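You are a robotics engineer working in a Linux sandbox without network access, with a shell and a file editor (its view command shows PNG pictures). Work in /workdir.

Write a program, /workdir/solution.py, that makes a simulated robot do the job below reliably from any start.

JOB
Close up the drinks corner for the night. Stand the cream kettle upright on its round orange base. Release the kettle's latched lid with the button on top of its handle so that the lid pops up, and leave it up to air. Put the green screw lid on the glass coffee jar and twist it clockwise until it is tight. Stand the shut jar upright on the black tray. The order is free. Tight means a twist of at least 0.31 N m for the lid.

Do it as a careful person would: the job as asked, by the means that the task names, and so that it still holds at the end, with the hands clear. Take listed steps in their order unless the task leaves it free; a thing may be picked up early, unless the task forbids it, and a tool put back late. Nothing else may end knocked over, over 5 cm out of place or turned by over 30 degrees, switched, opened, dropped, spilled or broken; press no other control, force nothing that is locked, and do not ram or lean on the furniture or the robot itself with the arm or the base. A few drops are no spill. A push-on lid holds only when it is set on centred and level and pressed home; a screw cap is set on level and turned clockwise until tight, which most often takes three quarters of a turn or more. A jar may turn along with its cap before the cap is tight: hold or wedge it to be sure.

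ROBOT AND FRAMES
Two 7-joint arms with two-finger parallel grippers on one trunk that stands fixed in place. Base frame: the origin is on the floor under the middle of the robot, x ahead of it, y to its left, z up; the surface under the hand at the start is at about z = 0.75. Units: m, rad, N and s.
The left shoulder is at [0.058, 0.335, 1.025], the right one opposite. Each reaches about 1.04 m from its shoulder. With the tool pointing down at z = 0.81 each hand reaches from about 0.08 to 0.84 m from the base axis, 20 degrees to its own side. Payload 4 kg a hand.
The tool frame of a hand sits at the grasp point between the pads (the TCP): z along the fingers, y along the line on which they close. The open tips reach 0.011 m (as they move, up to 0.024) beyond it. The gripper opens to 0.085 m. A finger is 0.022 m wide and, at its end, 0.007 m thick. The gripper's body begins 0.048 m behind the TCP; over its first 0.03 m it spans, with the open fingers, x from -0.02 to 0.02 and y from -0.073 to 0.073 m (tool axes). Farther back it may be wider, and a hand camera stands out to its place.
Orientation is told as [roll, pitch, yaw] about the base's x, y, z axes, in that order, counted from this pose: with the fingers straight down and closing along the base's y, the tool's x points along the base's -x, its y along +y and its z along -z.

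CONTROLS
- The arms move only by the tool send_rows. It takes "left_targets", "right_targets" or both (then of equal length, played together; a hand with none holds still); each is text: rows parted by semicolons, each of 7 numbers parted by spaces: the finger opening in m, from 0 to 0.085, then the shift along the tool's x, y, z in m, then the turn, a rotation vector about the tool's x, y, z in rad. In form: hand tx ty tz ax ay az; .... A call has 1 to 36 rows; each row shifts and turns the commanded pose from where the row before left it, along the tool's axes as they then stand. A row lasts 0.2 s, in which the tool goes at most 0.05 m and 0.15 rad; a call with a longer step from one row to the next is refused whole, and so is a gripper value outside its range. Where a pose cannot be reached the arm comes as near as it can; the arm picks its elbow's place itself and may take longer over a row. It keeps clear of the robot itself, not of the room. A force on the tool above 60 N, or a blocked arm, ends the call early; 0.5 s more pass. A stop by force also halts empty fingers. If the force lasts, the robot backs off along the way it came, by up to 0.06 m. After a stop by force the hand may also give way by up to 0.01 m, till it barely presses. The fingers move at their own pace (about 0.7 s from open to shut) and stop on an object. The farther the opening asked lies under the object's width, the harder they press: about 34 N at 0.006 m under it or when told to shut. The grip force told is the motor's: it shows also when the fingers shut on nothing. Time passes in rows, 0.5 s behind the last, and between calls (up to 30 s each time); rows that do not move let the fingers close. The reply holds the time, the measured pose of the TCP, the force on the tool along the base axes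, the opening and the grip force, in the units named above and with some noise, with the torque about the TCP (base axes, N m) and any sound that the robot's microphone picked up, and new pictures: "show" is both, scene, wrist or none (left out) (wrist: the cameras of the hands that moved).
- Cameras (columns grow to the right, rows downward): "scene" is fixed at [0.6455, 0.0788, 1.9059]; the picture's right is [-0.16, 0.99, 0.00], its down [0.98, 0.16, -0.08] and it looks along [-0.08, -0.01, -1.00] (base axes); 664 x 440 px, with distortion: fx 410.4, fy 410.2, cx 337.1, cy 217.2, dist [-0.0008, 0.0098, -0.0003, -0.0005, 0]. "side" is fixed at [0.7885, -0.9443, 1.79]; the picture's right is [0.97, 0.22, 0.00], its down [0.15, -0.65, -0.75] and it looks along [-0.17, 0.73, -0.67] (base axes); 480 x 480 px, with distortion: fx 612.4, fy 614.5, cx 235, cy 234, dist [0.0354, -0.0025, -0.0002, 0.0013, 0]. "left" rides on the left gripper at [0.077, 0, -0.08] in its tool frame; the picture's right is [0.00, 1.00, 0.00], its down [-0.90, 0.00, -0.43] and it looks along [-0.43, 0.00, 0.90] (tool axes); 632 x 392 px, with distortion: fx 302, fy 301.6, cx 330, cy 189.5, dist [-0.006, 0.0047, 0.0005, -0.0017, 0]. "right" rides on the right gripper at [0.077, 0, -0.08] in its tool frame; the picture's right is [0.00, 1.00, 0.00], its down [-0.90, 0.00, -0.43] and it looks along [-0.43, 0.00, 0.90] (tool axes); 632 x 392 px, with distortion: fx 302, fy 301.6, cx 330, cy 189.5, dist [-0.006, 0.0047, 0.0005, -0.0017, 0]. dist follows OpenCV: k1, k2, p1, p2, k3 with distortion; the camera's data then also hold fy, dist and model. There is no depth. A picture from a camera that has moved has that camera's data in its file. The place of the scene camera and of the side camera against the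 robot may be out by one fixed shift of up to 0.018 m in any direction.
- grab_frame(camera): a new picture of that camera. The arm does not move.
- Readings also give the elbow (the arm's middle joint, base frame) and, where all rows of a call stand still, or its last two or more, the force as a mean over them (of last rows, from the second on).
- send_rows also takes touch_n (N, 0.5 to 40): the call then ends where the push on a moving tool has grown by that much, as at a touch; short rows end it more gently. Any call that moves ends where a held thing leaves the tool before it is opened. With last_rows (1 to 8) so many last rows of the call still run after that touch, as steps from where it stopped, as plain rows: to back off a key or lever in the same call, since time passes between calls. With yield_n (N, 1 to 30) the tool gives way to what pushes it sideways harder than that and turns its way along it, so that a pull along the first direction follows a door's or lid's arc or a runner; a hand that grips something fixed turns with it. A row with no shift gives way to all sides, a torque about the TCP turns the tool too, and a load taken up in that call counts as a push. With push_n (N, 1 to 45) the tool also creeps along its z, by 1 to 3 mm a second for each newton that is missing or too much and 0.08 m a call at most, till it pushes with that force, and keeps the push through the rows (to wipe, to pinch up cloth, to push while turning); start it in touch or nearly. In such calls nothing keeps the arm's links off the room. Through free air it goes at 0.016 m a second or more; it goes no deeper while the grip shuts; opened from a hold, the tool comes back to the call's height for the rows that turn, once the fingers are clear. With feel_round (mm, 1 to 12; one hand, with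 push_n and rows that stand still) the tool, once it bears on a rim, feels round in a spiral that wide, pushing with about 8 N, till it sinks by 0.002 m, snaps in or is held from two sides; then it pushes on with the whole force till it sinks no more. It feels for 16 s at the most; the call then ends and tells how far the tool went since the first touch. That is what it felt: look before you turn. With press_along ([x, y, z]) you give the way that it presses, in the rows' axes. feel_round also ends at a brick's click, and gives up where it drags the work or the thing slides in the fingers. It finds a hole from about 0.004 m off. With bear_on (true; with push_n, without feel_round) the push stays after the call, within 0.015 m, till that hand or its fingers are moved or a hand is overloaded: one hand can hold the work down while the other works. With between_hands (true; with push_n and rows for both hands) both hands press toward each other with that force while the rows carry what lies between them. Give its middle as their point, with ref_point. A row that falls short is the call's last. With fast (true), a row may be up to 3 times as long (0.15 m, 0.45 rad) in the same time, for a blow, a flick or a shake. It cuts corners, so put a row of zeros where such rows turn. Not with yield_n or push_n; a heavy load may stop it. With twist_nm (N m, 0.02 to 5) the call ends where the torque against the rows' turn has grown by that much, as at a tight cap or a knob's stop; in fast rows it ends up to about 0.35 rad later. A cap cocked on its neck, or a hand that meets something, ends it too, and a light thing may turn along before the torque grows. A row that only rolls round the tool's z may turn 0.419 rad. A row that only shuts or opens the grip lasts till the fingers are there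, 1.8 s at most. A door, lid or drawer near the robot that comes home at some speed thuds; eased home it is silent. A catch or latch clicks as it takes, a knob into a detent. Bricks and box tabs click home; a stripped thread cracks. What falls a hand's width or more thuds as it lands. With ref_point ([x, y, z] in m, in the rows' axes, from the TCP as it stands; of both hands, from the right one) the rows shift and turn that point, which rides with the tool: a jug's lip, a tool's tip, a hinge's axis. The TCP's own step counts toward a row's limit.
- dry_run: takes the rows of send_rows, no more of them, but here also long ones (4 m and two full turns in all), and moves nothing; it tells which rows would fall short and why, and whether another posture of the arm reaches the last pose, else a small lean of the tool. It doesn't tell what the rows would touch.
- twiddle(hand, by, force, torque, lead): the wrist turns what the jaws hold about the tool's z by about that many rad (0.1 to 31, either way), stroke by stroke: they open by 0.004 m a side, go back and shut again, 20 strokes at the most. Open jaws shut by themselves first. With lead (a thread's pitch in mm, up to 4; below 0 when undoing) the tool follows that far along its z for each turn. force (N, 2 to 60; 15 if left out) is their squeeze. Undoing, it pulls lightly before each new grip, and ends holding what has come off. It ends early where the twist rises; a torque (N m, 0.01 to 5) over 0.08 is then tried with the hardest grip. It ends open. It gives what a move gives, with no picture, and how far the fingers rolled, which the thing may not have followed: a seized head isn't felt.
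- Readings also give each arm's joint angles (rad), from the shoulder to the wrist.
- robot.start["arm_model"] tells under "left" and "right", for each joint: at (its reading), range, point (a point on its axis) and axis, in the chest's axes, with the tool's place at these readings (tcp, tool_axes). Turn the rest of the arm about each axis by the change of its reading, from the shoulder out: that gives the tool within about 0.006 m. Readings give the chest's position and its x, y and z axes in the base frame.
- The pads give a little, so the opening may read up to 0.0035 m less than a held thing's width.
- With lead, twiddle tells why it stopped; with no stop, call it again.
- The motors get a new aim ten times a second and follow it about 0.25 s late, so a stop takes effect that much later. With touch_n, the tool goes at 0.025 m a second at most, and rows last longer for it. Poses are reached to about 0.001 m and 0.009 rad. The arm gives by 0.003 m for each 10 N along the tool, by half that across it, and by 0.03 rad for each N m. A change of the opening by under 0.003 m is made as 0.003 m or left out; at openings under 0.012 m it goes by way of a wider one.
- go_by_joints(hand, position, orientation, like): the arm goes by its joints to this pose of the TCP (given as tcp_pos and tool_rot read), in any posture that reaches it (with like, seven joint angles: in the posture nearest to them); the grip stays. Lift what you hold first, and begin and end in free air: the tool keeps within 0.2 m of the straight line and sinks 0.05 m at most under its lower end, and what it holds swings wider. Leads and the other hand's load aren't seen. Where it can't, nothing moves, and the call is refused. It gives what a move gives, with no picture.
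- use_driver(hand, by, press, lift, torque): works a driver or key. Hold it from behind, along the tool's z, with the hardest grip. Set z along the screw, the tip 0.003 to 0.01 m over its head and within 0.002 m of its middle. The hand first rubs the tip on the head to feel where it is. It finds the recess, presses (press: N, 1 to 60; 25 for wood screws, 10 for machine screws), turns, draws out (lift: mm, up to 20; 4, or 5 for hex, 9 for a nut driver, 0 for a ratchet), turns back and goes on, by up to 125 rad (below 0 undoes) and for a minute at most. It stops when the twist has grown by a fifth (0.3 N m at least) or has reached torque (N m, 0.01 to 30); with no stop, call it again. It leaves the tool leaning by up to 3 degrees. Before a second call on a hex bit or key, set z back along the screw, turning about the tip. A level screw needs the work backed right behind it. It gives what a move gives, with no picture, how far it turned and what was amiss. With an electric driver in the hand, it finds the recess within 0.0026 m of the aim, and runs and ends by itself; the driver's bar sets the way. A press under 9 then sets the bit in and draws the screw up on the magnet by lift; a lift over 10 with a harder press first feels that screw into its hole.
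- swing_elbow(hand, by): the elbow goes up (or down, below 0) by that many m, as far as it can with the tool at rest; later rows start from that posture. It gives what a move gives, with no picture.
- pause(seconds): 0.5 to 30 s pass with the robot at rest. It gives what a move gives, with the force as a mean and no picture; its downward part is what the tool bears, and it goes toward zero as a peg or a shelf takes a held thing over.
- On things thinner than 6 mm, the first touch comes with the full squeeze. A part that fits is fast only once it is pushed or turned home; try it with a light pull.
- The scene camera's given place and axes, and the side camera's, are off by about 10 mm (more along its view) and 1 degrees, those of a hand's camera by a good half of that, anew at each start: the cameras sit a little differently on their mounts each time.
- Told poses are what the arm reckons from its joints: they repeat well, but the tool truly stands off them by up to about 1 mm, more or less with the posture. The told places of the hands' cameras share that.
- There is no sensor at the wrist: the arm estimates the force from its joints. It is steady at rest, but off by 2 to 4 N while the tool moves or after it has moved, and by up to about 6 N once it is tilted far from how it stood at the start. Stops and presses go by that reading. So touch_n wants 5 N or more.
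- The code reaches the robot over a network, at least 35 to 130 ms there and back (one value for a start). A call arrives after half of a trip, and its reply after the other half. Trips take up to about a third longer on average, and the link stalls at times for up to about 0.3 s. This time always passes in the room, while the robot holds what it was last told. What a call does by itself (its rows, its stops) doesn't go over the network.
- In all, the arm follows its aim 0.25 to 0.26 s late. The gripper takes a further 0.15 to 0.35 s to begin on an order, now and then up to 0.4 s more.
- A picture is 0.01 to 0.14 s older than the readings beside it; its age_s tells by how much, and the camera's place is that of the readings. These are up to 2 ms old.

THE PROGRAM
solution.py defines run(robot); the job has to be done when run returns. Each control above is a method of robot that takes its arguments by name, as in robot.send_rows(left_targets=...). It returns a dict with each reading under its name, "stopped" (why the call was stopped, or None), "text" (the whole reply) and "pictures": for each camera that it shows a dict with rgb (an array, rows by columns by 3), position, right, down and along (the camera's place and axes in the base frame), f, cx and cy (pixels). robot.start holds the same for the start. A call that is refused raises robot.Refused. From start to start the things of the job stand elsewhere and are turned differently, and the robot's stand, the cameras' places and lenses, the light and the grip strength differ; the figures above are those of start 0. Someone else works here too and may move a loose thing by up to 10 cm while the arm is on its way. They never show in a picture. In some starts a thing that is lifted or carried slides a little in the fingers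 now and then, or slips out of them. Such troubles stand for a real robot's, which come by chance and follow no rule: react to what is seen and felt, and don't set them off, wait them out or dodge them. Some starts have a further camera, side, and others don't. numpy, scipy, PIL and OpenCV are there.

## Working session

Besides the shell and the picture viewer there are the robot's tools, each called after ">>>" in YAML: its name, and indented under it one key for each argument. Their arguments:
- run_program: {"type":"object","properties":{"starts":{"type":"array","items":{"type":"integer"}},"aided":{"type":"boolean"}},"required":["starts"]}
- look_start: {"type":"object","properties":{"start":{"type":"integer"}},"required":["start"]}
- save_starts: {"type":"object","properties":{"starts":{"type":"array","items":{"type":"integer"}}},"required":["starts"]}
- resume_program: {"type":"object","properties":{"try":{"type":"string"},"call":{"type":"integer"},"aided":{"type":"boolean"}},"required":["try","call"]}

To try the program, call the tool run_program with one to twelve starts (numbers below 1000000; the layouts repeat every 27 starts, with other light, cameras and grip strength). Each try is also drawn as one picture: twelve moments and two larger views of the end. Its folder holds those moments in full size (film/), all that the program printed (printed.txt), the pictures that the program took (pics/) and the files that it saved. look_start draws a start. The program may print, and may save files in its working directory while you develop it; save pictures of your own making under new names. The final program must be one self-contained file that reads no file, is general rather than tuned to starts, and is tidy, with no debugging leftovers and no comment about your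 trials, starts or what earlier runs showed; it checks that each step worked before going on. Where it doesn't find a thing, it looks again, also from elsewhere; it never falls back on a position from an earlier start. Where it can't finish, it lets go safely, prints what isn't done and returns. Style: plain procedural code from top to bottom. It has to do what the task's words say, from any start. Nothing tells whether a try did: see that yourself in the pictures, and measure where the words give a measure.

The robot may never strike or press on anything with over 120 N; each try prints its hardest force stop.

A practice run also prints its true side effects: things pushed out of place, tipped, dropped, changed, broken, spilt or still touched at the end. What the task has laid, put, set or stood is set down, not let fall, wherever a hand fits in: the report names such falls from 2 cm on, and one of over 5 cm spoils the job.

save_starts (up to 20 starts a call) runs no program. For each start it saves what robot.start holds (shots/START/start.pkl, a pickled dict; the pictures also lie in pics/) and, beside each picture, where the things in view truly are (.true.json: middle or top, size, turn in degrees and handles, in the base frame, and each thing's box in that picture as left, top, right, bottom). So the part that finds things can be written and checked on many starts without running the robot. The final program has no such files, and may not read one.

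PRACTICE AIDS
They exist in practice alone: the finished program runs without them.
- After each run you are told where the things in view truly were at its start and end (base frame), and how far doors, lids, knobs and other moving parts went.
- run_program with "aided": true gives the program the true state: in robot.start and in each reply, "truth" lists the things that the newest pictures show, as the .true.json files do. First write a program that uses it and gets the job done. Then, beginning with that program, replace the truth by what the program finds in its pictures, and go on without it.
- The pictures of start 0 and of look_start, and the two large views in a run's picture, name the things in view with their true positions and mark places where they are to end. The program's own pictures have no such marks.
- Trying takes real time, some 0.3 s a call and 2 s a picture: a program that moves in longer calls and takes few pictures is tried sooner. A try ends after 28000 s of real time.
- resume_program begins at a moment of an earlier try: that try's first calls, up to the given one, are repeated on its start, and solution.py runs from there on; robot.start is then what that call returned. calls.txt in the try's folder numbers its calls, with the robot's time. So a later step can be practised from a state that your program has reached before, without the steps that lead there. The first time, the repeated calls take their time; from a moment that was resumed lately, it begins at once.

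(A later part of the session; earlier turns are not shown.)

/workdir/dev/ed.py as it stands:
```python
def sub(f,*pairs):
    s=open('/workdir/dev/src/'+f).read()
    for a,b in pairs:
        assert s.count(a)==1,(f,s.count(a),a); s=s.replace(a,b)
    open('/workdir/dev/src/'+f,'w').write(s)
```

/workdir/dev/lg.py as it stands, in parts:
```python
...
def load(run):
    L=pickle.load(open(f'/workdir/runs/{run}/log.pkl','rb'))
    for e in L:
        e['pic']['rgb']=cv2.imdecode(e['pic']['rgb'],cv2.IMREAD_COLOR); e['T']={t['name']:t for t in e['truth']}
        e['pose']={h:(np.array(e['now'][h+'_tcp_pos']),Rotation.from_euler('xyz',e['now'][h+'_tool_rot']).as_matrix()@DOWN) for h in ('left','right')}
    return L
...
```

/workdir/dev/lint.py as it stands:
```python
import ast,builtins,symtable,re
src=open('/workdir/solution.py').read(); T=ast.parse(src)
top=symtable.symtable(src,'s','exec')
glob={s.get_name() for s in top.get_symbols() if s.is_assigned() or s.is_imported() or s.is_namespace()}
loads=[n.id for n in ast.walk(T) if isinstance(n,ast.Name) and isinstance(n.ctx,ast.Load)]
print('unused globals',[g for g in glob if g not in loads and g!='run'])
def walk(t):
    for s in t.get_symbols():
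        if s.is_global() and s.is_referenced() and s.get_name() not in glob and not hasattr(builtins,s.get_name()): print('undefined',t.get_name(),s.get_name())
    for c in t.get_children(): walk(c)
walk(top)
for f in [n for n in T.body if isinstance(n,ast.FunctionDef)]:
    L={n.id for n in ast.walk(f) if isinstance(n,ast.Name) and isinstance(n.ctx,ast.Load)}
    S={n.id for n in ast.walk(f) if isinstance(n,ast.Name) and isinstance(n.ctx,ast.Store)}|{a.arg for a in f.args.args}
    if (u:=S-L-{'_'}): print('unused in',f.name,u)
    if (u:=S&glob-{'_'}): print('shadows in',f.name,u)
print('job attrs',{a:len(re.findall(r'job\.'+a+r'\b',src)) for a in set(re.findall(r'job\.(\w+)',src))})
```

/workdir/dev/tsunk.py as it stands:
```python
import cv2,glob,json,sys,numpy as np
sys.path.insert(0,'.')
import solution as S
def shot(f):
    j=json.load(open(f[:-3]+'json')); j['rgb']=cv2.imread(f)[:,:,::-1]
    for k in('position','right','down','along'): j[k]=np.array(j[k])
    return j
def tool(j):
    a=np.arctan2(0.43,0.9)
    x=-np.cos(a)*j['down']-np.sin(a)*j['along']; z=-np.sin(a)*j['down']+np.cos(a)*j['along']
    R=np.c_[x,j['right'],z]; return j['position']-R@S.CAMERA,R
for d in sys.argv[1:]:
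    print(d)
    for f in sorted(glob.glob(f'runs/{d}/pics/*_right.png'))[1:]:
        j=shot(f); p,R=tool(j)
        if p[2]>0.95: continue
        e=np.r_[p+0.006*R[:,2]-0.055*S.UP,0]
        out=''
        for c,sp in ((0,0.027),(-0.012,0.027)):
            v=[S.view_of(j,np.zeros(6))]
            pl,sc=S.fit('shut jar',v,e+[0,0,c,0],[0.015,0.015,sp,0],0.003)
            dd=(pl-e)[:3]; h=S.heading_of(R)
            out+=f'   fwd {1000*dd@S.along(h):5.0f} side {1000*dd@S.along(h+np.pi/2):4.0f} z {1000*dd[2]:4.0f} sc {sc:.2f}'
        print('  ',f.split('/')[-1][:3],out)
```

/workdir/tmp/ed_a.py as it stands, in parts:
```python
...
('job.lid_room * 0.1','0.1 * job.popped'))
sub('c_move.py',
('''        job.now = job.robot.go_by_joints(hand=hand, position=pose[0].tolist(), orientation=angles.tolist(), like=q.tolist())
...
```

>>> run_program:
  starts: [4051,4052,4054,4056,4058,4059,4061,4063,4066,4067,4068,4070]

```text
start 4051: the program ran to its end; ended at 396 s after 255 calls; force stops 0; side effects: none; picture: runs/056_start4051/film.png
truly, at the start (base frame, m): electric kettle middle [0.69, 0.123, 0.824], turned -90.0 degrees; kettle base top [0.887, 0.247, 0.766], turned -88.0 degrees; kettle lid middle [0.69, 0.14, 0.896], turned to 0.0 degrees (shut 0.0, open 80.0); coffee jar middle [0.415, 0.286, 0.804], turned -80.0 degrees; tea tray top [0.423, -0.069, 0.755], turned 63.0 degrees; desk light switch rocker middle [0.18, 0.484, 1.143], turned to 7.0 degrees (shut -7.0, open 7.0); leather tray middle [0.423, -0.069, 0.761], turned 63.0 degrees; kettle lid button middle [0.69, 0.067, 0.898], slid to -0.0 (shut 0.0, open 0.003); lid middle [0.47, 0.2, 0.763], turned -90.0 degrees
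truly, at the end (base frame, m): electric kettle middle [0.887, 0.23, 0.84], turned -97.0 degrees; kettle base top [0.887, 0.247, 0.766], turned -88.0 degrees; kettle lid middle [0.883, 0.198, 0.973], turned to 80.0 degrees (shut 0.0, open 80.0); coffee jar middle [0.422, -0.069, 0.809], turned -9.0 degrees; tea tray top [0.423, -0.069, 0.755], turned 63.0 degrees; teaspoon middle [0.632, -0.678, 0.757], turned -2.0 degrees; lid middle [0.422, -0.069, 0.854], turned -166.0 degrees; cleaning cloth middle [0.745, -0.511, 0.755], its own corners [[0.597, -0.462, 0.751], [0.733, -0.645, 0.751], [0.876, -0.57, 0.754], [0.744, -0.392, 0.773]], 66% lying open; kettle lid button middle [0.88, 0.175, 0.914], slid to -0.0 (shut 0.0, open 0.003); tea bag middle [0.597, -0.76, 0.76]; tea bag middle [0.66, -0.758, 0.76]; bamboo dish middle [0.66, -0.758, 0.757], turned -89.0 degrees; mobile phone middle [0.663, 0.329, 0.755], turned -84.0 degrees
truly, parts that move: kettle lid turns from 0 (shut) to 80 (open) degrees: 0 at the start, 0 to 80 on the way, 80 at the end; desk light switch rocker turns from -7 (shut) to 7 (open) degrees: 7 at the start, 7 to 7 on the way, 7 at the end; kettle lid button slides from 0 (shut) to 3 (open) mm: -0 at the start, -0 to 3 on the way, -0 at the end; kettle switch turns from 0 (shut) to 14 (open) degrees: -0 at the start, -0 to -0 on the way, 0 at the end; earbud case lid turns from 0 (shut) to 100 (open) degrees: -0 at the start, -0 to -0 on the way, -0 at the end; top desk drawer slides from 0 (shut) to 360 (open) mm: 0 at the start, 0 to 0 on the way, 0 at the end; middle desk drawer slides from 0 (shut) to 360 (open) mm: 0 at the start, 0 to 0 on the way, 0 at the end
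The lid is screwed on with 0.67 N m.
Done: screwing the lid tight on the jar.
Done: standing the shut jar on the tray.
Done: standing the kettle on its base.
Done: popping the kettle's lid.

start 4052: the program ran to its end; ended at 381 s after 210 calls; force stops 0; side effects: none; picture: runs/056_start4052/film.png
truly, at the start (base frame, m): electric kettle middle [0.755, 0.231, 0.824], turned 158.0 degrees; kettle base top [0.967, 0.241, 0.766], turned 126.0 degrees; kettle lid middle [0.77, 0.225, 0.896], turned to 0.0 degrees (shut 0.0, open 80.0); coffee jar middle [0.521, 0.105, 0.804], turned 112.0 degrees; tea tray top [0.53, -0.129, 0.755], turned -93.0 degrees; lid middle [0.47, 0.25, 0.763], turned -90.0 degrees; kettle lid button middle [0.703, 0.252, 0.898], slid to -0.0 (shut 0.0, open 0.003); leather tray middle [0.53, -0.129, 0.761], turned -93.0 degrees
truly, at the end (base frame, m): electric kettle middle [0.933, 0.258, 0.84], turned 129.0 degrees; kettle base top [0.942, 0.244, 0.766], turned 126.0 degrees; kettle lid middle [0.913, 0.283, 0.973], turned to 80.0 degrees (shut 0.0, open 80.0); coffee jar middle [0.533, -0.132, 0.809], turned 100.0 degrees; tea tray top [0.53, -0.129, 0.755], turned -93.0 degrees; teaspoon middle [0.632, -0.628, 0.757], turned -2.0 degrees; tea bag middle [0.597, -0.71, 0.76]; tea bag middle [0.66, -0.708, 0.76]; bamboo dish middle [0.66, -0.708, 0.757], turned -89.0 degrees; cleaning cloth middle [0.745, -0.461, 0.755], its own corners [[0.597, -0.412, 0.751], [0.733, -0.595, 0.751], [0.876, -0.52, 0.754], [0.744, -0.342, 0.773]], 66% lying open; lid middle [0.533, -0.132, 0.854], turned 38.0 degrees; tea bag middle [0.723, -0.706, 0.76]; kettle lid button middle [0.898, 0.302, 0.914], slid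 to -0.0 (shut 0.0, open 0.003)
truly, parts that move: kettle lid turns from 0 (shut) to 80 (open) degrees: 0 at the start, 0 to 80 on the way, 80 at the end; kettle lid button slides from 0 (shut) to 3 (open) mm: -0 at the start, -0 to 0.7 on the way, -0 at the end; kettle switch turns from 0 (shut) to 14 (open) degrees: -0 at the start, -0 to -0 on the way, 0 at the end; earbud case lid turns from 0 (shut) to 100 (open) degrees: -0 at the start, -0 to -0 on the way, -0 at the end; top desk drawer slides from 0 (shut) to 360 (open) mm: 0 at the start, 0 to 0 on the way, 0 at the end; middle desk drawer slides from 0 (shut) to 360 (open) mm: 0 at the start, 0 to 0 on the way, 0 at the end
The lid is screwed on with 0.51 N m.
Done: screwing the lid tight on the jar.
Done: standing the shut jar on the tray.
Done: standing the kettle on its base.
Done: popping the kettle's lid.

start 4054: the program ran to its end; ended at 495 s after 282 calls; force stops 0; side effects: none; picture: runs/056_start4054/film.png
truly, at the start (base frame, m): electric kettle middle [0.639, 0.148, 0.824], turned 28.0 degrees; kettle base top [0.912, 0.405, 0.766], turned -90.0 degrees; kettle lid middle [0.624, 0.14, 0.896], turned to 0.0 degrees (shut 0.0, open 80.0); coffee jar middle [0.337, 0.051, 0.804], turned -63.0 degrees; tea tray top [0.502, -0.185, 0.755], turned -79.0 degrees; leather tray middle [0.502, -0.185, 0.761], turned -79.0 degrees; kettle lid button middle [0.688, 0.174, 0.898], slid to -0.0 (shut 0.0, open 0.003); lid middle [0.47, 0.2, 0.763], turned -90.0 degrees
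truly, at the end (base frame, m): electric kettle middle [0.914, 0.388, 0.84], turned -87.0 degrees; kettle base top [0.912, 0.405, 0.766], turned -90.0 degrees; kettle lid middle [0.916, 0.355, 0.973], turned to 80.0 degrees (shut 0.0, open 80.0); coffee jar middle [0.505, -0.187, 0.809], turned -57.0 degrees; tea tray top [0.502, -0.185, 0.755], turned -79.0 degrees; teaspoon middle [0.632, -0.678, 0.757], turned -2.0 degrees; lid middle [0.505, -0.187, 0.854], turned 79.0 degrees; cleaning cloth middle [0.745, -0.511, 0.755], its own corners [[0.597, -0.462, 0.751], [0.733, -0.645, 0.751], [0.876, -0.57, 0.754], [0.744, -0.392, 0.773]], 66% lying open; tea bag middle [0.597, -0.76, 0.76]; bamboo dish middle [0.66, -0.758, 0.757], turned -89.0 degrees; mobile phone middle [0.663, 0.329, 0.755], turned -84.0 degrees
truly, parts that move: kettle lid turns from 0 (shut) to 80 (open) degrees: 0 at the start, 0 to 80 on the way, 80 at the end; kettle lid button slides from 0 (shut) to 3 (open) mm: -0 at the start, -0 to 0.7 on the way, -0 at the end; kettle switch turns from 0 (shut) to 14 (open) degrees: -0 at the start, -0 to -0 on the way, 0 at the end; earbud case lid turns from 0 (shut) to 100 (open) degrees: -0 at the start, -0 to -0 on the way, -0 at the end; top desk drawer slides from 0 (shut) to 360 (open) mm: 0 at the start, 0 to 0 on the way, 0 at the end; middle desk drawer slides from 0 (shut) to 360 (open) mm: 0 at the start, 0 to 0 on the way, 0 at the end
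The lid is screwed on with 0.58 N m.
Done: screwing the lid tight on the jar.
Done: standing the shut jar on the tray.
Done: standing the kettle on its base.
Done: popping the kettle's lid.

start 4056: the program ran to its end; ended at 491 s after 279 calls; force stops 0; side effects: none; picture: runs/056_start4056/film.png
truly, at the start (base frame, m): electric kettle middle [0.704, 0.175, 0.824], turned -175.0 degrees; kettle base top [0.862, 0.405, 0.766], turned -90.0 degrees; kettle lid middle [0.72, 0.177, 0.896], turned to 0.0 degrees (shut 0.0, open 80.0); coffee jar middle [0.347, 0.238, 0.804], turned 87.0 degrees; tea tray top [0.504, -0.191, 0.755], turned -73.0 degrees; desk light switch rocker middle [0.13, 0.484, 1.143], turned to 7.0 degrees (shut -7.0, open 7.0); leather tray middle [0.504, -0.191, 0.761], turned -73.0 degrees; kettle lid button middle [0.648, 0.17, 0.898], slid to -0.0 (shut 0.0, open 0.003); lid middle [0.42, 0.2, 0.763], turned -90.0 degrees
truly, at the end (base frame, m): electric kettle middle [0.847, 0.415, 0.84], turned 155.0 degrees; kettle base top [0.862, 0.406, 0.766], turned -90.0 degrees; kettle lid middle [0.818, 0.429, 0.973], turned to 80.0 degrees (shut 0.0, open 80.0); coffee jar middle [0.506, -0.192, 0.809], turned 85.0 degrees; tea tray top [0.504, -0.191, 0.755], turned -73.0 degrees; teaspoon middle [0.582, -0.678, 0.757], turned -2.0 degrees; cleaning cloth middle [0.695, -0.511, 0.755], its own corners [[0.547, -0.462, 0.751], [0.683, -0.645, 0.751], [0.826, -0.57, 0.754], [0.694, -0.392, 0.773]], 66% lying open; lid middle [0.506, -0.192, 0.853], turned 112.0 degrees; tea bag middle [0.547, -0.76, 0.76]; tea bag middle [0.61, -0.758, 0.76]; bamboo dish middle [0.61, -0.758, 0.757], turned -89.0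 degrees; mobile phone middle [0.613, 0.329, 0.755], turned -84.0 degrees; kettle lid button middle [0.797, 0.438, 0.914], slid to -0.0 (shut 0.0, open 0.003); tea bag middle [0.673, -0.756, 0.76]
truly, parts that move: kettle lid turns from 0 (shut) to 80 (open) degrees: 0 at the start, 0 to 80 on the way, 80 at the end; desk light switch rocker turns from -7 (shut) to 7 (open) degrees: 7 at the start, 7 to 7 on the way, 7 at the end; kettle lid button slides from 0 (shut) to 3 (open) mm: -0 at the start, -0 to 0.8 on the way, -0 at the end; kettle switch turns from 0 (shut) to 14 (open) degrees: -0 at the start, -0 to -0 on the way, 0 at the end; earbud case lid turns from 0 (shut) to 100 (open) degrees: -0 at the start, -0 to -0 on the way, -0 at the end
The lid is screwed on with 0.96 N m.
Setback: the right hand met something on its way.
Done: screwing the lid tight on the jar.
Done: standing the shut jar on the tray.
Done: standing the kettle on its base.
Done: popping the kettle's lid.

start 4058: the program ran to its end; ended at 389 s after 233 calls; force stops 0; side effects: none; picture: runs/056_start4058/film.png
truly, at the start (base frame, m): electric kettle middle [0.646, 0.144, 0.824], turned -26.0 degrees; kettle base top [0.912, 0.405, 0.766], turned -90.0 degrees; kettle lid middle [0.631, 0.151, 0.896], turned to 0.0 degrees (shut 0.0, open 80.0); coffee jar middle [0.514, 0.292, 0.804], turned -108.0 degrees; tea tray top [0.477, -0.117, 0.755], turned -9.0 degrees; desk light switch rocker middle [0.18, 0.484, 1.143], turned to 7.0 degrees (shut -7.0, open 7.0); leather tray middle [0.477, -0.117, 0.761], turned -9.0 degrees; lid middle [0.47, 0.2, 0.763], turned -90.0 degrees; kettle lid button middle [0.696, 0.119, 0.898], slid to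 -0.0 (shut 0.0, open 0.003)
truly, at the end (base frame, m): electric kettle middle [0.915, 0.389, 0.84], turned -86.0 degrees; kettle base top [0.912, 0.405, 0.766], turned -90.0 degrees; kettle lid middle [0.917, 0.357, 0.973], turned to 80.0 degrees (shut 0.0, open 80.0); coffee jar middle [0.478, -0.117, 0.809], turned -80.0 degrees; tea tray top [0.477, -0.117, 0.755], turned -9.0 degrees; teaspoon middle [0.632, -0.678, 0.757], turned -2.0 degrees; cleaning cloth middle [0.745, -0.511, 0.755], its own corners [[0.597, -0.462, 0.751], [0.733, -0.645, 0.751], [0.876, -0.57, 0.754], [0.744, -0.392, 0.773]], 66% lying open; tea bag middle [0.597, -0.76, 0.76]; lid middle [0.478, -0.117, 0.854], turned 103.0 degrees; tea bag middle [0.66, -0.758, 0.76]; bamboo dish middle [0.66, -0.758, 0.757], turned -89.0 degrees; mobile phone middle [0.663, 0.329, 0.755], turned -84.0 degrees
truly, parts that move: kettle lid turns from 0 (shut) to 80 (open) degrees: 0 at the start, 0 to 80 on the way, 80 at the end; desk light switch rocker turns from -7 (shut) to 7 (open) degrees: 7 at the start, 7 to 7 on the way, 7 at the end; kettle lid button slides from 0 (shut) to 3 (open) mm: -0 at the start, -0 to 0.5 on the way, -0 at the end; kettle switch turns from 0 (shut) to 14 (open) degrees: -0 at the start, -0 to -0 on the way, 0 at the end; earbud case lid turns from 0 (shut) to 100 (open) degrees: -0 at the start, -0 to -0 on the way, -0 at the end; top desk drawer slides from 0 (shut) to 360 (open) mm: 0 at the start, 0 to 0 on the way, 0 at the end; middle desk drawer slides from 0 (shut) to 360 (open) mm: 0 at the start, 0 to 0 on the way, 0 at the end
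The lid is screwed on with 0.62 N m.
Done: screwing the lid tight on the jar.
Done: standing the shut jar on the tray.
Done: standing the kettle on its base.
Done: popping the kettle's lid.

start 4059: the program ran to its end; ended at 386 s after 238 calls; force stops 0; side effects: none; picture: runs/056_start4059/film.png
truly, at the start (base frame, m): electric kettle middle [0.678, 0.141, 0.824], turned 81.0 degrees; kettle base top [0.934, 0.216, 0.766], turned -31.0 degrees; kettle lid middle [0.675, 0.125, 0.896], turned to 0.0 degrees (shut 0.0, open 80.0); coffee jar middle [0.4, 0.107, 0.804], turned 12.0 degrees; tea tray top [0.443, -0.202, 0.755], turned -175.0 degrees; desk light switch rocker middle [0.18, 0.484, 1.143], turned to 7.0 degrees (shut -7.0, open 7.0); kettle lid button middle [0.687, 0.196, 0.898], slid to -0.0 (shut 0.0, open 0.003); lid middle [0.47, 0.2, 0.763], turned -90.0 degrees; leather tray middle [0.443, -0.202, 0.761], turned -175.0 degrees
truly, at the end (base frame, m): electric kettle middle [0.925, 0.229, 0.84], turned 127.0 degrees; kettle base top [0.934, 0.216, 0.766], turned -31.0 degrees; kettle lid middle [0.905, 0.255, 0.973], turned to 80.0 degrees (shut 0.0, open 80.0); coffee jar middle [0.441, -0.203, 0.809], turned 12.0 degrees; tea tray top [0.443, -0.202, 0.755], turned -175.0 degrees; lid middle [0.441, -0.203, 0.854], turned 59.0 degrees; teaspoon middle [0.632, -0.678, 0.757], turned -2.0 degrees; cleaning cloth middle [0.745, -0.511, 0.755], its own corners [[0.597, -0.462, 0.751], [0.733, -0.645, 0.751], [0.876, -0.57, 0.754], [0.744, -0.392, 0.773]], 66% lying open; tea bag middle [0.597, -0.76, 0.76]; kettle lid button middle [0.891, 0.274, 0.914], slid to -0.0 (shut 0.0, open 0.003); tea bag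 middle [0.66, -0.758, 0.76]; bamboo dish middle [0.66, -0.758, 0.757], turned -89.0 degrees; mobile phone middle [0.663, 0.329, 0.755], turned -84.0 degrees
truly, parts that move: kettle lid turns from 0 (shut) to 80 (open) degrees: 0 at the start, 0 to 80 on the way, 80 at the end; desk light switch rocker turns from -7 (shut) to 7 (open) degrees: 7 at the start, 7 to 7 on the way, 7 at the end; kettle lid button slides from 0 (shut) to 3 (open) mm: -0 at the start, -0 to 0.4 on the way, -0 at the end; kettle switch turns from 0 (shut) to 14 (open) degrees: -0 at the start, -0 to -0 on the way, 0 at the end; earbud case lid turns from 0 (shut) to 100 (open) degrees: -0 at the start, -0 to -0 on the way, -0 at the end
The lid is screwed on with 0.53 N m.
Done: screwing the lid tight on the jar.
Done: standing the shut jar on the tray.
Done: standing the kettle on its base.
Done: popping the kettle's lid.

start 4061: the program ran to its end; ended at 503 s after 271 calls; force stops 0; side effects: none; picture: runs/056_start4061/film.png
truly, at the start (base frame, m): electric kettle middle [0.582, 0.15, 0.824], turned 178.0 degrees; kettle base top [0.862, 0.455, 0.766], turned -90.0 degrees; kettle lid middle [0.598, 0.15, 0.896], turned to 0.0 degrees (shut 0.0, open 80.0); coffee jar middle [0.288, 0.083, 0.804], turned 12.0 degrees; tea tray top [0.497, -0.187, 0.755], turned -178.0 degrees; kettle lid button middle [0.526, 0.152, 0.898], slid to -0.0 (shut 0.0, open 0.003); desk light switch rocker middle [0.13, 0.534, 1.143], turned to 7.0 degrees (shut -7.0, open 7.0); lid middle [0.42, 0.25, 0.763], turned -90.0 degrees; kettle switch middle [0.52, 0.152, 0.765], turned to -0.0 degrees (shut 0.0, open 14.0); leather tray middle [0.497, -0.187, 0.761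], turned -178.0 degrees
truly, at the end (base frame, m): electric kettle middle [0.849, 0.462, 0.84], turned 159.0 degrees; kettle base top [0.862, 0.455, 0.766], turned -90.0 degrees; kettle lid middle [0.818, 0.473, 0.973], turned to 80.0 degrees (shut 0.0, open 80.0); coffee jar middle [0.496, -0.188, 0.809], turned 10.0 degrees; tea tray top [0.497, -0.187, 0.755], turned -178.0 degrees; teaspoon middle [0.582, -0.628, 0.757], turned -2.0 degrees; tea bag middle [0.547, -0.71, 0.76]; cleaning cloth middle [0.695, -0.461, 0.755], its own corners [[0.547, -0.412, 0.751], [0.683, -0.595, 0.751], [0.826, -0.52, 0.754], [0.694, -0.342, 0.773]], 66% lying open; tea bag middle [0.61, -0.708, 0.76]; bamboo dish middle [0.61, -0.708, 0.757], turned -89.0 degrees; lid middle [0.496, -0.188, 0.853], turned 71.0 degrees; tea bag middle [0.673, -0.706, 0.76]; stoneware cup middle [0.769, 0.075, 0.785], turned 44.0 degrees; mobile phone middle [0.613, 0.379, 0.755], turned -84.0 degrees
truly, parts that move: kettle lid turns from 0 (shut) to 80 (open) degrees: 0 at the start, 0 to 80 on the way, 80 at the end; kettle lid button slides from 0 (shut) to 3 (open) mm: -0 at the start, -0 to 0.8 on the way, -0 at the end; desk light switch rocker turns from -7 (shut) to 7 (open) degrees: 7 at the start, 7 to 7 on the way, 7 at the end; kettle switch turns from 0 (shut) to 14 (open) degrees: -0 at the start, -0 to -0 on the way, 0 at the end; earbud case lid turns from 0 (shut) to 100 (open) degrees: -0 at the start, -0 to -0 on the way, -0 at the end; top desk drawer slides from 0 (shut) to 360 (open) mm: 0 at the start, 0 to 0 on the way, 0 at the end
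The lid is screwed on with 0.59 N m.
Done: screwing the lid tight on the jar.
Done: standing the shut jar on the tray.
Done: standing the kettle on its base.
Done: popping the kettle's lid.

start 4063: the program ran to its end; ended at 402 s after 219 calls; force stops 0; side effects: none; picture: runs/056_start4063/film.png
truly, at the start (base frame, m): electric kettle middle [0.647, 0.227, 0.824], turned 170.0 degrees; kettle base top [0.862, 0.455, 0.766], turned -90.0 degrees; kettle lid middle [0.663, 0.224, 0.896], turned to 0.0 degrees (shut 0.0, open 80.0); coffee jar middle [0.302, 0.086, 0.804], turned -40.0 degrees; tea tray top [0.456, -0.11, 0.755], turned 1.0 degrees; desk light switch rocker middle [0.13, 0.534, 1.143], turned to 7.0 degrees (shut -7.0, open 7.0); kettle lid button middle [0.592, 0.237, 0.898], slid to -0.0 (shut 0.0, open 0.003); leather tray middle [0.456, -0.11, 0.761], turned 1.0 degrees; lid middle [0.42, 0.25, 0.763], turned -90.0 degrees; mobile phone middle [0.613, 0.379, 0.755], turned -84.0 degrees; kettle switch middle [0.586, 0.238, 0.765], turned to -0.0 degrees (shut 0.0, open 14.0)
truly, at the end (base frame, m): electric kettle middle [0.848, 0.463, 0.84], turned 159.0 degrees; kettle base top [0.862, 0.455, 0.766], turned -90.0 degrees; kettle lid middle [0.818, 0.475, 0.973], turned to 80.0 degrees (shut 0.0, open 80.0); coffee jar middle [0.458, -0.112, 0.809], turned -45.0 degrees; tea tray top [0.456, -0.11, 0.755], turned 1.0 degrees; teaspoon middle [0.582, -0.628, 0.757], turned -2.0 degrees; tea bag middle [0.547, -0.71, 0.76]; cleaning cloth middle [0.695, -0.461, 0.755], its own corners [[0.547, -0.412, 0.751], [0.683, -0.595, 0.751], [0.826, -0.52, 0.754], [0.694, -0.342, 0.773]], 66% lying open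; tea bag middle [0.61, -0.708, 0.76]; bamboo dish middle [0.61, -0.708, 0.757], turned -89.0 degrees; lid middle [0.458, -0.112, 0.853], turned 67.0 degrees; stoneware cup middle [0.769, 0.075, 0.785], turned 44.0 degrees; mobile phone middle [0.613, 0.379, 0.755], turned -84.0 degrees
truly, parts that move: kettle lid turns from 0 (shut) to 80 (open) degrees: 0 at the start, 0 to 80 on the way, 80 at the end; desk light switch rocker turns from -7 (shut) to 7 (open) degrees: 7 at the start, 7 to 7 on the way, 7 at the end; kettle lid button slides from 0 (shut) to 3 (open) mm: -0 at the start, -0 to 0.7 on the way, -0 at the end; kettle switch turns from 0 (shut) to 14 (open) degrees: -0 at the start, -0 to -0 on the way, 0 at the end; earbud case lid turns from 0 (shut) to 100 (open) degrees: -0 at the start, -0 to -0 on the way, -0 at the end; top desk drawer slides from 0 (shut) to 360 (open) mm: 0 at the start, 0 to 0 on the way, 0 at the end
The lid is screwed on with 1.08 N m.
Done: screwing the lid tight on the jar.
Done: standing the shut jar on the tray.
Done: standing the kettle on its base.
Done: popping the kettle's lid.

start 4066: the program ran to its end; ended at 384 s after 219 calls; force stops 0; side effects: none; picture: runs/056_start4066/film.png
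truly, at the start (base frame, m): electric kettle middle [0.664, 0.163, 0.824], turned 101.0 degrees; kettle base top [0.919, 0.24, 0.766], turned -169.0 degrees; kettle lid middle [0.667, 0.147, 0.896], turned to 0.0 degrees (shut 0.0, open 80.0); coffee jar middle [0.333, 0.231, 0.804], turned -1.0 degrees; tea tray top [0.555, -0.128, 0.755], turned 176.0 degrees; desk light switch rocker middle [0.18, 0.484, 1.143], turned to 7.0 degrees (shut -7.0, open 7.0); leather tray middle [0.555, -0.128, 0.761], turned 176.0 degrees; kettle lid button middle [0.653, 0.218, 0.898], slid to -0.0 (shut 0.0, open 0.003); lid middle [0.47, 0.2, 0.763], turned -90.0 degrees; mobile phone middle [0.663, 0.329, 0.755], turned -84.0 degrees; kettle switch middle [0.652, 0.224, 0.765], turned to -0.0 degrees (shut 0.0, open 14.0)
truly, at the end (base frame, m): electric kettle middle [0.91, 0.255, 0.84], turned 129.0 degrees; kettle base top [0.919, 0.24, 0.766], turned -169.0 degrees; kettle lid middle [0.89, 0.28, 0.973], turned to 80.0 degrees (shut 0.0, open 80.0); coffee jar middle [0.555, -0.129, 0.809], turned -4.0 degrees; tea tray top [0.555, -0.128, 0.755], turned 176.0 degrees; teaspoon middle [0.632, -0.678, 0.757], turned -2.0 degrees; cleaning cloth middle [0.745, -0.511, 0.755], its own corners [[0.597, -0.462, 0.751], [0.733, -0.645, 0.751], [0.876, -0.57, 0.754], [0.744, -0.392, 0.773]], 66% lying open; tea bag middle [0.597, -0.76, 0.76]; kettle lid button middle [0.875, 0.298, 0.914], slid to -0.0 (shut 0.0, open 0.003); lid middle [0.555, -0.129, 0.854], turned 117.0 degrees; tea bag middle [0.66, -0.758, 0.76]; bamboo dish middle [0.66, -0.758, 0.757], turned -89.0 degrees; mobile phone middle [0.663, 0.329, 0.755], turned -84.0 degrees
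truly, parts that move: kettle lid turns from 0 (shut) to 80 (open) degrees: 0 at the start, 0 to 80 on the way, 80 at the end; desk light switch rocker turns from -7 (shut) to 7 (open) degrees: 7 at the start, 7 to 7 on the way, 7 at the end; kettle lid button slides from 0 (shut) to 3 (open) mm: -0 at the start, -0 to 0.6 on the way, -0 at the end; kettle switch turns from 0 (shut) to 14 (open) degrees: -0 at the start, -0 to -0 on the way, 0 at the end; earbud case lid turns from 0 (shut) to 100 (open) degrees: -0 at the start, -0 to -0 on the way, -0 at the end
The lid is screwed on with 0.59 N m.
Done: screwing the lid tight on the jar.
Done: standing the shut jar on the tray.
Done: standing the kettle on its base.
Done: popping the kettle's lid.

start 4067: the program ran to its end; ended at 457 s after 263 calls; force stops 0; side effects: none; picture: runs/056_start4067/film.png
truly, at the start (base frame, m): electric kettle middle [0.599, 0.168, 0.824], turned 80.0 degrees; kettle base top [0.844, 0.181, 0.766], turned -79.0 degrees; kettle lid middle [0.596, 0.152, 0.896], turned to 0.0 degrees (shut 0.0, open 80.0); coffee jar middle [0.292, 0.178, 0.804], turned 124.0 degrees; tea tray top [0.356, -0.292, 0.755], turned 96.0 degrees; desk light switch rocker middle [0.13, 0.484, 1.143], turned to 7.0 degrees (shut -7.0, open 7.0); kettle lid button middle [0.609, 0.223, 0.898], slid to -0.0 (shut 0.0, open 0.003); lid middle [0.42, 0.2, 0.763], turned -90.0 degrees
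truly, at the end (base frame, m): electric kettle middle [0.834, 0.194, 0.84], turned 133.0 degrees; kettle base top [0.844, 0.181, 0.766], turned -79.0 degrees; kettle lid middle [0.813, 0.218, 0.973], turned to 80.0 degrees (shut 0.0, open 80.0); coffee jar middle [0.356, -0.295, 0.809], turned 125.0 degrees; tea tray top [0.356, -0.292, 0.755], turned 96.0 degrees; lid middle [0.356, -0.295, 0.854], turned 109.0 degrees; kettle lid button middle [0.797, 0.236, 0.914], slid to -0.0 (shut 0.0, open 0.003); teaspoon middle [0.582, -0.678, 0.757], turned -2.0 degrees; cleaning cloth middle [0.695, -0.511, 0.755], its own corners [[0.547, -0.462, 0.751], [0.683, -0.645, 0.751], [0.826, -0.57, 0.754], [0.694, -0.392, 0.773]], 66% lying open; tea bag middle [0.547, -0.76, 0.76]; tea bag middle [0.61, -0.758, 0.76]; bamboo dish middle [0.61, -0.758, 0.757], turned -89.0 degrees; leather tray middle [0.356, -0.292, 0.761], turned 96.0 degrees; mobile phone middle [0.613, 0.329, 0.755], turned -84.0 degrees; tea bag middle [0.673, -0.756, 0.76]; kettle switch middle [0.793, 0.24, 0.781], turned to 0.0 degrees (shut 0.0, open 14.0)
truly, parts that move: kettle lid turns from 0 (shut) to 80 (open) degrees: 0 at the start, 0 to 80 on the way, 80 at the end; desk light switch rocker turns from -7 (shut) to 7 (open) degrees: 7 at the start, 7 to 7 on the way, 7 at the end; kettle lid button slides from 0 (shut) to 3 (open) mm: -0 at the start, -0 to 0.8 on the way, -0 at the end; kettle switch turns from 0 (shut) to 14 (open) degrees: -0 at the start, -0 to -0 on the way, 0 at the end; earbud case lid turns from 0 (shut) to 100 (open) degrees: -0 at the start, -0 to -0 on the way, -0 at the end; top desk drawer slides from 0 (shut) to 360 (open) mm: 0 at the start, 0 to 0 on the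 way, 0 at the end; middle desk drawer slides from 0 (shut) to 360 (open) mm: 0 at the start, 0 to 0 on the way, 0 at the end
The lid is screwed on with 0.69 N m.
Done: screwing the lid tight on the jar.
Done: standing the shut jar on the tray.
Done: standing the kettle on its base.
Done: popping the kettle's lid.

start 4068: the program ran to its end; ended at 477 s after 306 calls; force stops 0; side effects: none; picture: runs/056_start4068/film.png
truly, at the start (base frame, m): electric kettle middle [0.66, 0.182, 0.824], turned -162.0 degrees; kettle base top [0.912, 0.405, 0.766], turned -90.0 degrees; kettle lid middle [0.676, 0.187, 0.896], turned to 0.0 degrees (shut 0.0, open 80.0); coffee jar middle [0.379, 0.244, 0.804], turned -172.0 degrees; tea tray top [0.426, -0.125, 0.755], turned -174.0 degrees; kettle lid button middle [0.607, 0.165, 0.898], slid to -0.0 (shut 0.0, open 0.003); leather tray middle [0.426, -0.125, 0.761], turned -174.0 degrees; lid middle [0.47, 0.2, 0.763], turned -90.0 degrees; kettle switch middle [0.601, 0.163, 0.765], turned to -0.0 degrees (shut 0.0, open 14.0)
truly, at the end (base frame, m): electric kettle middle [0.913, 0.387, 0.84], turned -85.0 degrees; kettle base top [0.912, 0.405, 0.766], turned -90.0 degrees; kettle lid middle [0.915, 0.354, 0.973], turned to 80.0 degrees (shut 0.0, open 80.0); coffee jar middle [0.426, -0.126, 0.809], turned -136.0 degrees; tea tray top [0.426, -0.125, 0.755], turned -174.0 degrees; teaspoon middle [0.632, -0.678, 0.757], turned -2.0 degrees; cleaning cloth middle [0.745, -0.511, 0.755], its own corners [[0.597, -0.462, 0.751], [0.733, -0.645, 0.751], [0.876, -0.57, 0.754], [0.744, -0.392, 0.773]], 66% lying open; tea bag middle [0.597, -0.76, 0.76]; tea bag middle [0.66,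 -0.758, 0.76]; bamboo dish middle [0.66, -0.758, 0.757], turned -89.0 degrees; lid middle [0.426, -0.126, 0.853], turned 154.0 degrees; mobile phone middle [0.663, 0.329, 0.755], turned -84.0 degrees
truly, parts that move: kettle lid turns from 0 (shut) to 80 (open) degrees: 0 at the start, 0 to 80 on the way, 80 at the end; kettle lid button slides from 0 (shut) to 3 (open) mm: -0 at the start, -0 to 0.2 on the way, -0 at the end; kettle switch turns from 0 (shut) to 14 (open) degrees: -0 at the start, -0 to -0 on the way, 0 at the end; earbud case lid turns from 0 (shut) to 100 (open) degrees: -0 at the start, -0 to -0 on the way, -0 at the end
The lid is screwed on with 0.65 N m.
Done: screwing the lid tight on the jar.
Done: standing the shut jar on the tray.
Done: standing the kettle on its base.
Done: popping the kettle's lid.

start 4070: the program ran to its end; ended at 462 s after 285 calls; force stops 0; side effects: none; picture: runs/056_start4070/film.png
truly, at the start (base frame, m): electric kettle middle [0.865, 0.197, 0.824], turned -177.0 degrees; kettle base top [0.912, 0.405, 0.766], turned -90.0 degrees; kettle lid middle [0.881, 0.198, 0.896], turned to 0.0 degrees (shut 0.0, open 80.0); coffee jar middle [0.336, 0.034, 0.804], turned -44.0 degrees; tea tray top [0.454, -0.204, 0.755], turned 24.0 degrees; desk light switch rocker middle [0.18, 0.484, 1.143], turned to 7.0 degrees (shut -7.0, open 7.0); leather tray middle [0.454, -0.204, 0.761], turned 24.0 degrees
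truly, at the end (base frame, m): electric kettle middle [0.896, 0.415, 0.84], turned 149.0 degrees; kettle lid middle [0.869, 0.432, 0.973], turned to 80.0 degrees (shut 0.0, open 80.0); coffee jar middle [0.455, -0.204, 0.809], turned -49.0 degrees; tea tray top [0.454, -0.204, 0.755], turned 24.0 degrees; lid middle [0.455, -0.204, 0.854], turned 72.0 degrees; teaspoon middle [0.632, -0.678, 0.757], turned -2.0 degrees; cleaning cloth middle [0.745, -0.511, 0.755], its own corners [[0.597, -0.462, 0.751], [0.733, -0.645, 0.751], [0.876, -0.57, 0.754], [0.744, -0.392, 0.773]], 66% lying open; tea bag middle [0.597, -0.76, 0.76]; tea bag middle [0.66, -0.758, 0.76]; bamboo dish middle [0.66, -0.758, 0.757], turned -89.0 degrees; mobile phone middle [0.663, 0.329, 0.755], turned -84.0 degrees
truly, parts that move: kettle lid turns from 0 (shut) to 80 (open) degrees: 0 at the start, 0 to 80 on the way, 80 at the end; desk light switch rocker turns from -7 (shut) to 7 (open) degrees: 7 at the start, 7 to 7 on the way, 7 at the end; kettle lid button slides from 0 (shut) to 3 (open) mm: -0 at the start, -0 to 0.7 on the way, -0 at the end; kettle switch turns from 0 (shut) to 14 (open) degrees: -0 at the start, -0 to -0 on the way, 0 at the end; earbud case lid turns from 0 (shut) to 100 (open) degrees: -0 at the start, -0 to -0 on the way, -0 at the end; top desk drawer slides from 0 (shut) to 360 (open) mm: 0 at the start, 0 to 0 on the way, 0 at the end; middle desk drawer slides from 0 (shut) to 360 (open) mm: 0 at the start, 0 to 0 on the way, 0 at the end
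The lid is screwed on with 0.56 N m.
Done: screwing the lid tight on the jar.
Done: standing the shut jar on the tray.
Done: standing the kettle on its base.
Done: popping the kettle's lid.
```

View /workdir/runs/056_start4056/film.png

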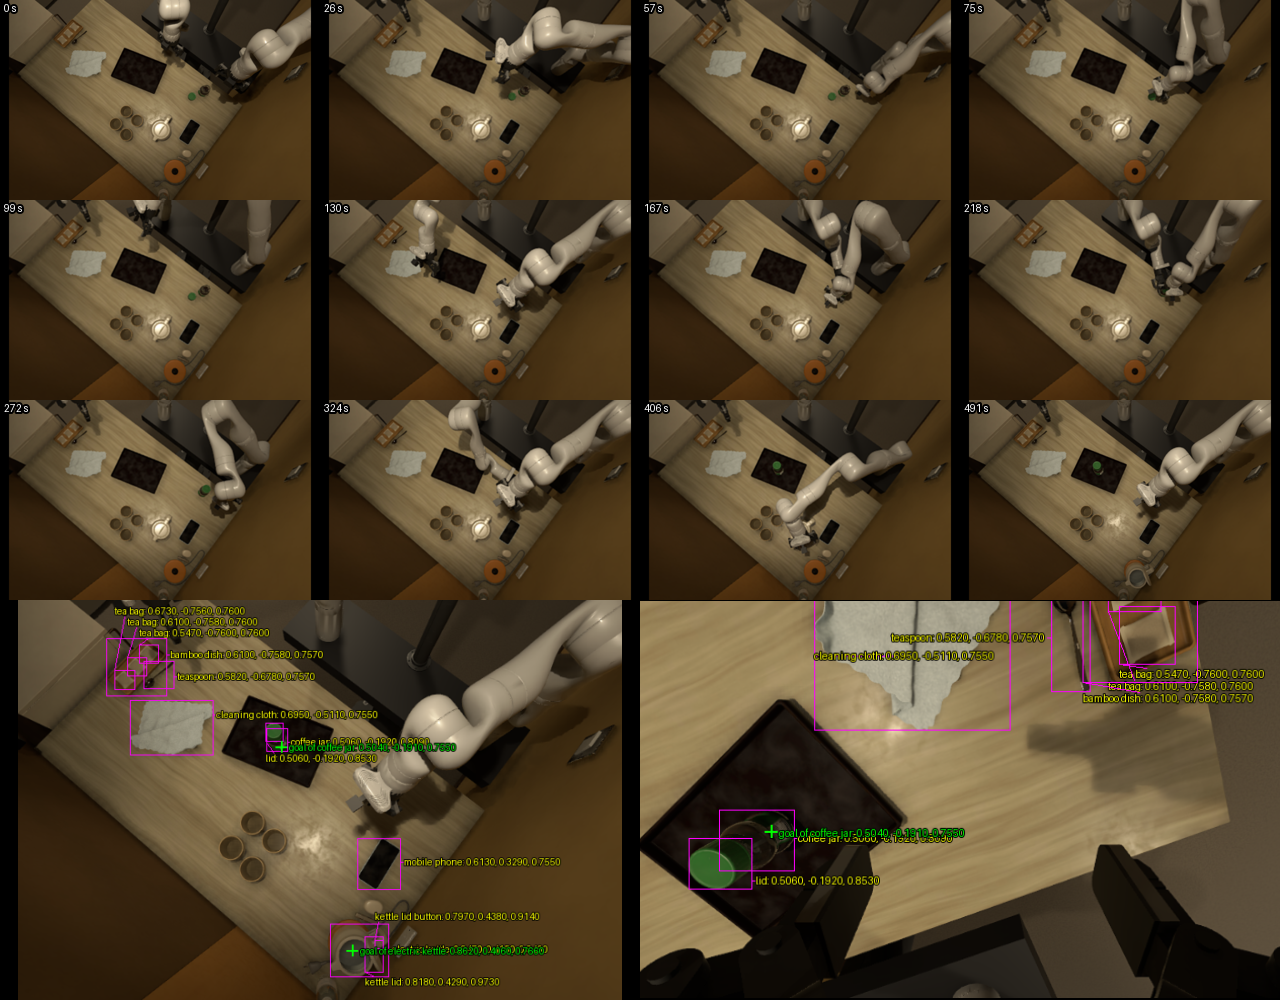

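```bash
cd /workdir && python3 dev/tsunk.py 056_start4056 052_start2051 | cut -c1-100; for d in 056_start4056; do for f in runs/$d/pics/*_right.json; do python3 -c "
import json,sys; j=json.load(open('$f')); print('$f'[-14:-11], j['position'])"; done; done | head -8; ls runs/056_start4056/film
```

```text
056_start4056
   145    fwd     2 side   -3 z    2 sc 0.54   fwd     2 side   -3 z    2 sc 0.54
   149    fwd     1 side   -4 z  -33 sc 0.34   fwd     3 side   -3 z  -34 sc 0.55
   188    fwd     1 side   -3 z    2 sc 0.60   fwd     1 side   -3 z    2 sc 0.60
   191    fwd     1 side   -3 z    2 sc 0.63   fwd     1 side   -3 z    2 sc 0.63
   193    fwd    -0 side   -3 z    1 sc 0.59   fwd    -0 side   -3 z    1 sc 0.59
   195    fwd    -0 side   -3 z    1 sc 0.59   fwd    -0 side   -3 z    1 sc 0.59
   197    fwd    -1 side   -3 z    2 sc 0.73   fwd    -1 side   -3 z    2 sc 0.73
   199    fwd    -1 side   -3 z    2 sc 0.71   fwd    -1 side   -3 z    2 sc 0.71
   201    fwd    -1 side   -3 z    2 sc 0.70   fwd    -1 side   -3 z    2 sc 0.70
   203    fwd    -1 side   -3 z    2 sc 0.70   fwd    -1 side   -3 z    2 sc 0.70
   205    fwd    -1 side   -3 z    2 sc 0.69   fwd    -1 side   -3 z    2 sc 0.69
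   207    fwd    -1 side   -3 z    2 sc 0.68   fwd    -1 side   -3 z    2 sc 0.68
   209    fwd    -1 side   -3 z    2 sc 0.66   fwd    -1 side   -3 z    2 sc 0.66
   211    fwd    -1 side   -3 z    2 sc 0.66   fwd    -1 side   -3 z    2 sc 0.66
   213    fwd    -1 side   -3 z    2 sc 0.65   fwd    -1 side   -3 z    2 sc 0.65
   215    fwd    -0 side   -3 z    2 sc 0.61   fwd    -0 side   -3 z    2 sc 0.61
   218    fwd     1 side   -3 z    1 sc 0.73   fwd     1 side   -3 z    2 sc 0.73
052_start2051
   152    fwd    -1 side    4 z    7 sc 0.69   fwd    -1 side    4 z    7 sc 0.69
   155    fwd     8 side    5 z  -31 sc 0.68   fwd     8 side    5 z  -31 sc 0.68
   187    fwd    -1 side    5 z    6 sc 0.66   fwd    -1 side    5 z    6 sc 0.66
   189    fwd    -2 side    5 z    6 sc 0.71   fwd    -2 side    5 z    6 sc 0.71
   191    fwd    -2 side    5 z    6 sc 0.70   fwd    -2 side    5 z    6 sc 0.70
   193    fwd    -1 side    5 z    6 sc 0.68   fwd    -1 side    5 z    6 sc 0.68
   195    fwd    -1 side    5 z    6 sc 0.70   fwd    -1 side    5 z    6 sc 0.70
   198    fwd    -1 side    5 z    6 sc 0.71   fwd    -1 side    5 z    6 sc 0.71
   200    fwd    -2 side    5 z    7 sc 0.69   fwd    -2 side    5 z    7 sc 0.69
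   202    fwd    -1 side    5 z    6 sc 0.69   fwd    -1 side    5 z    6 sc 0.69
   204    fwd    -1 side    5 z    6 sc 0.67   fwd    -1 side    5 z    6 sc 0.67
   206    fwd    -3 side    5 z    6 sc 0.72   fwd    -3 side    5 z    6 sc 0.72
000 [0.2978, -0.0424, 1.1523]
145 [0.3147, 0.191, 0.9041]
149 [0.315, 0.1908, 0.9403]
188 [0.3598, 0.1814, 0.904]
191 [0.3599, 0.1816, 0.9407]
193 [0.3597, 0.1815, 0.9404]
195 [0.3598, 0.1814, 0.9408]
197 [0.3755, 0.1384, 0.9417]
00_0s.png
01_26s.png
02_57s.png
03_75s.png
04_99s.png
05_130s.png
06_167s.png
07_218s.png
08_272s.png
09_324s.png
10_406s.png
11_491s.pngException ignored on flushing sys.stdout:
BrokenPipeError: [Errno 32] Broken pipe
Exception ignored on flushing sys.stdout:
BrokenPipeError: [Errno 32] Broken pipe
Exception ignored on flushing sys.stdout:
BrokenPipeError: [Errno 32] Broken pipe
Exception ignored on flushing sys.stdout:
BrokenPipeError: [Errno 32] Broken pipe
Exception ignored on flushing sys.stdout:
BrokenPipeError: [Errno 32] Broken pipe
Exception ignored on flushing sys.stdout:
BrokenPipeError: [Errno 32] Broken pipe
Exception ignored on flushing sys.stdout:
BrokenPipeError: [Errno 32] Broken pipe
Exception ignored on flushing sys.stdout:
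BrokenPipeError: [Errno 32] Broken pipe
Exception ignored on flushing sys.stdout:
BrokenPipeError: [Errno 32] Broken pipe
Exception ignored on flushing sys.stdout:
BrokenPipeError: [Errno 32] Broken pipe
```

```bash
cd /workdir && python3 - <<'E'
import sys; sys.path.insert(0,'dev')
from ed import sub
sub('c_move.py',("hand met something on its way","hand was stopped on its way"))
E
dev/mk.sh && diff dev/final_c.py solution.py; cp solution.py dev/final_d.py; python3 dev/lint.py | head -1; grep -n -i "start [0-9]\|trial\|debug\|truth\|open(\|pickle\|earlier\|layout" solution.py; python3 -c "print([5400+k for k in (23,24,26,0,3,5,7,10,12,14,15,22)], 5400%27)"
```

```text
284c284
<         raise Setback(f"the {hand} hand met something on its way")
---
>         raise Setback(f"the {hand} hand was stopped on its way")
unused globals []
[5423, 5424, 5426, 5400, 5403, 5405, 5407, 5410, 5412, 5414, 5415, 5422] 0
```

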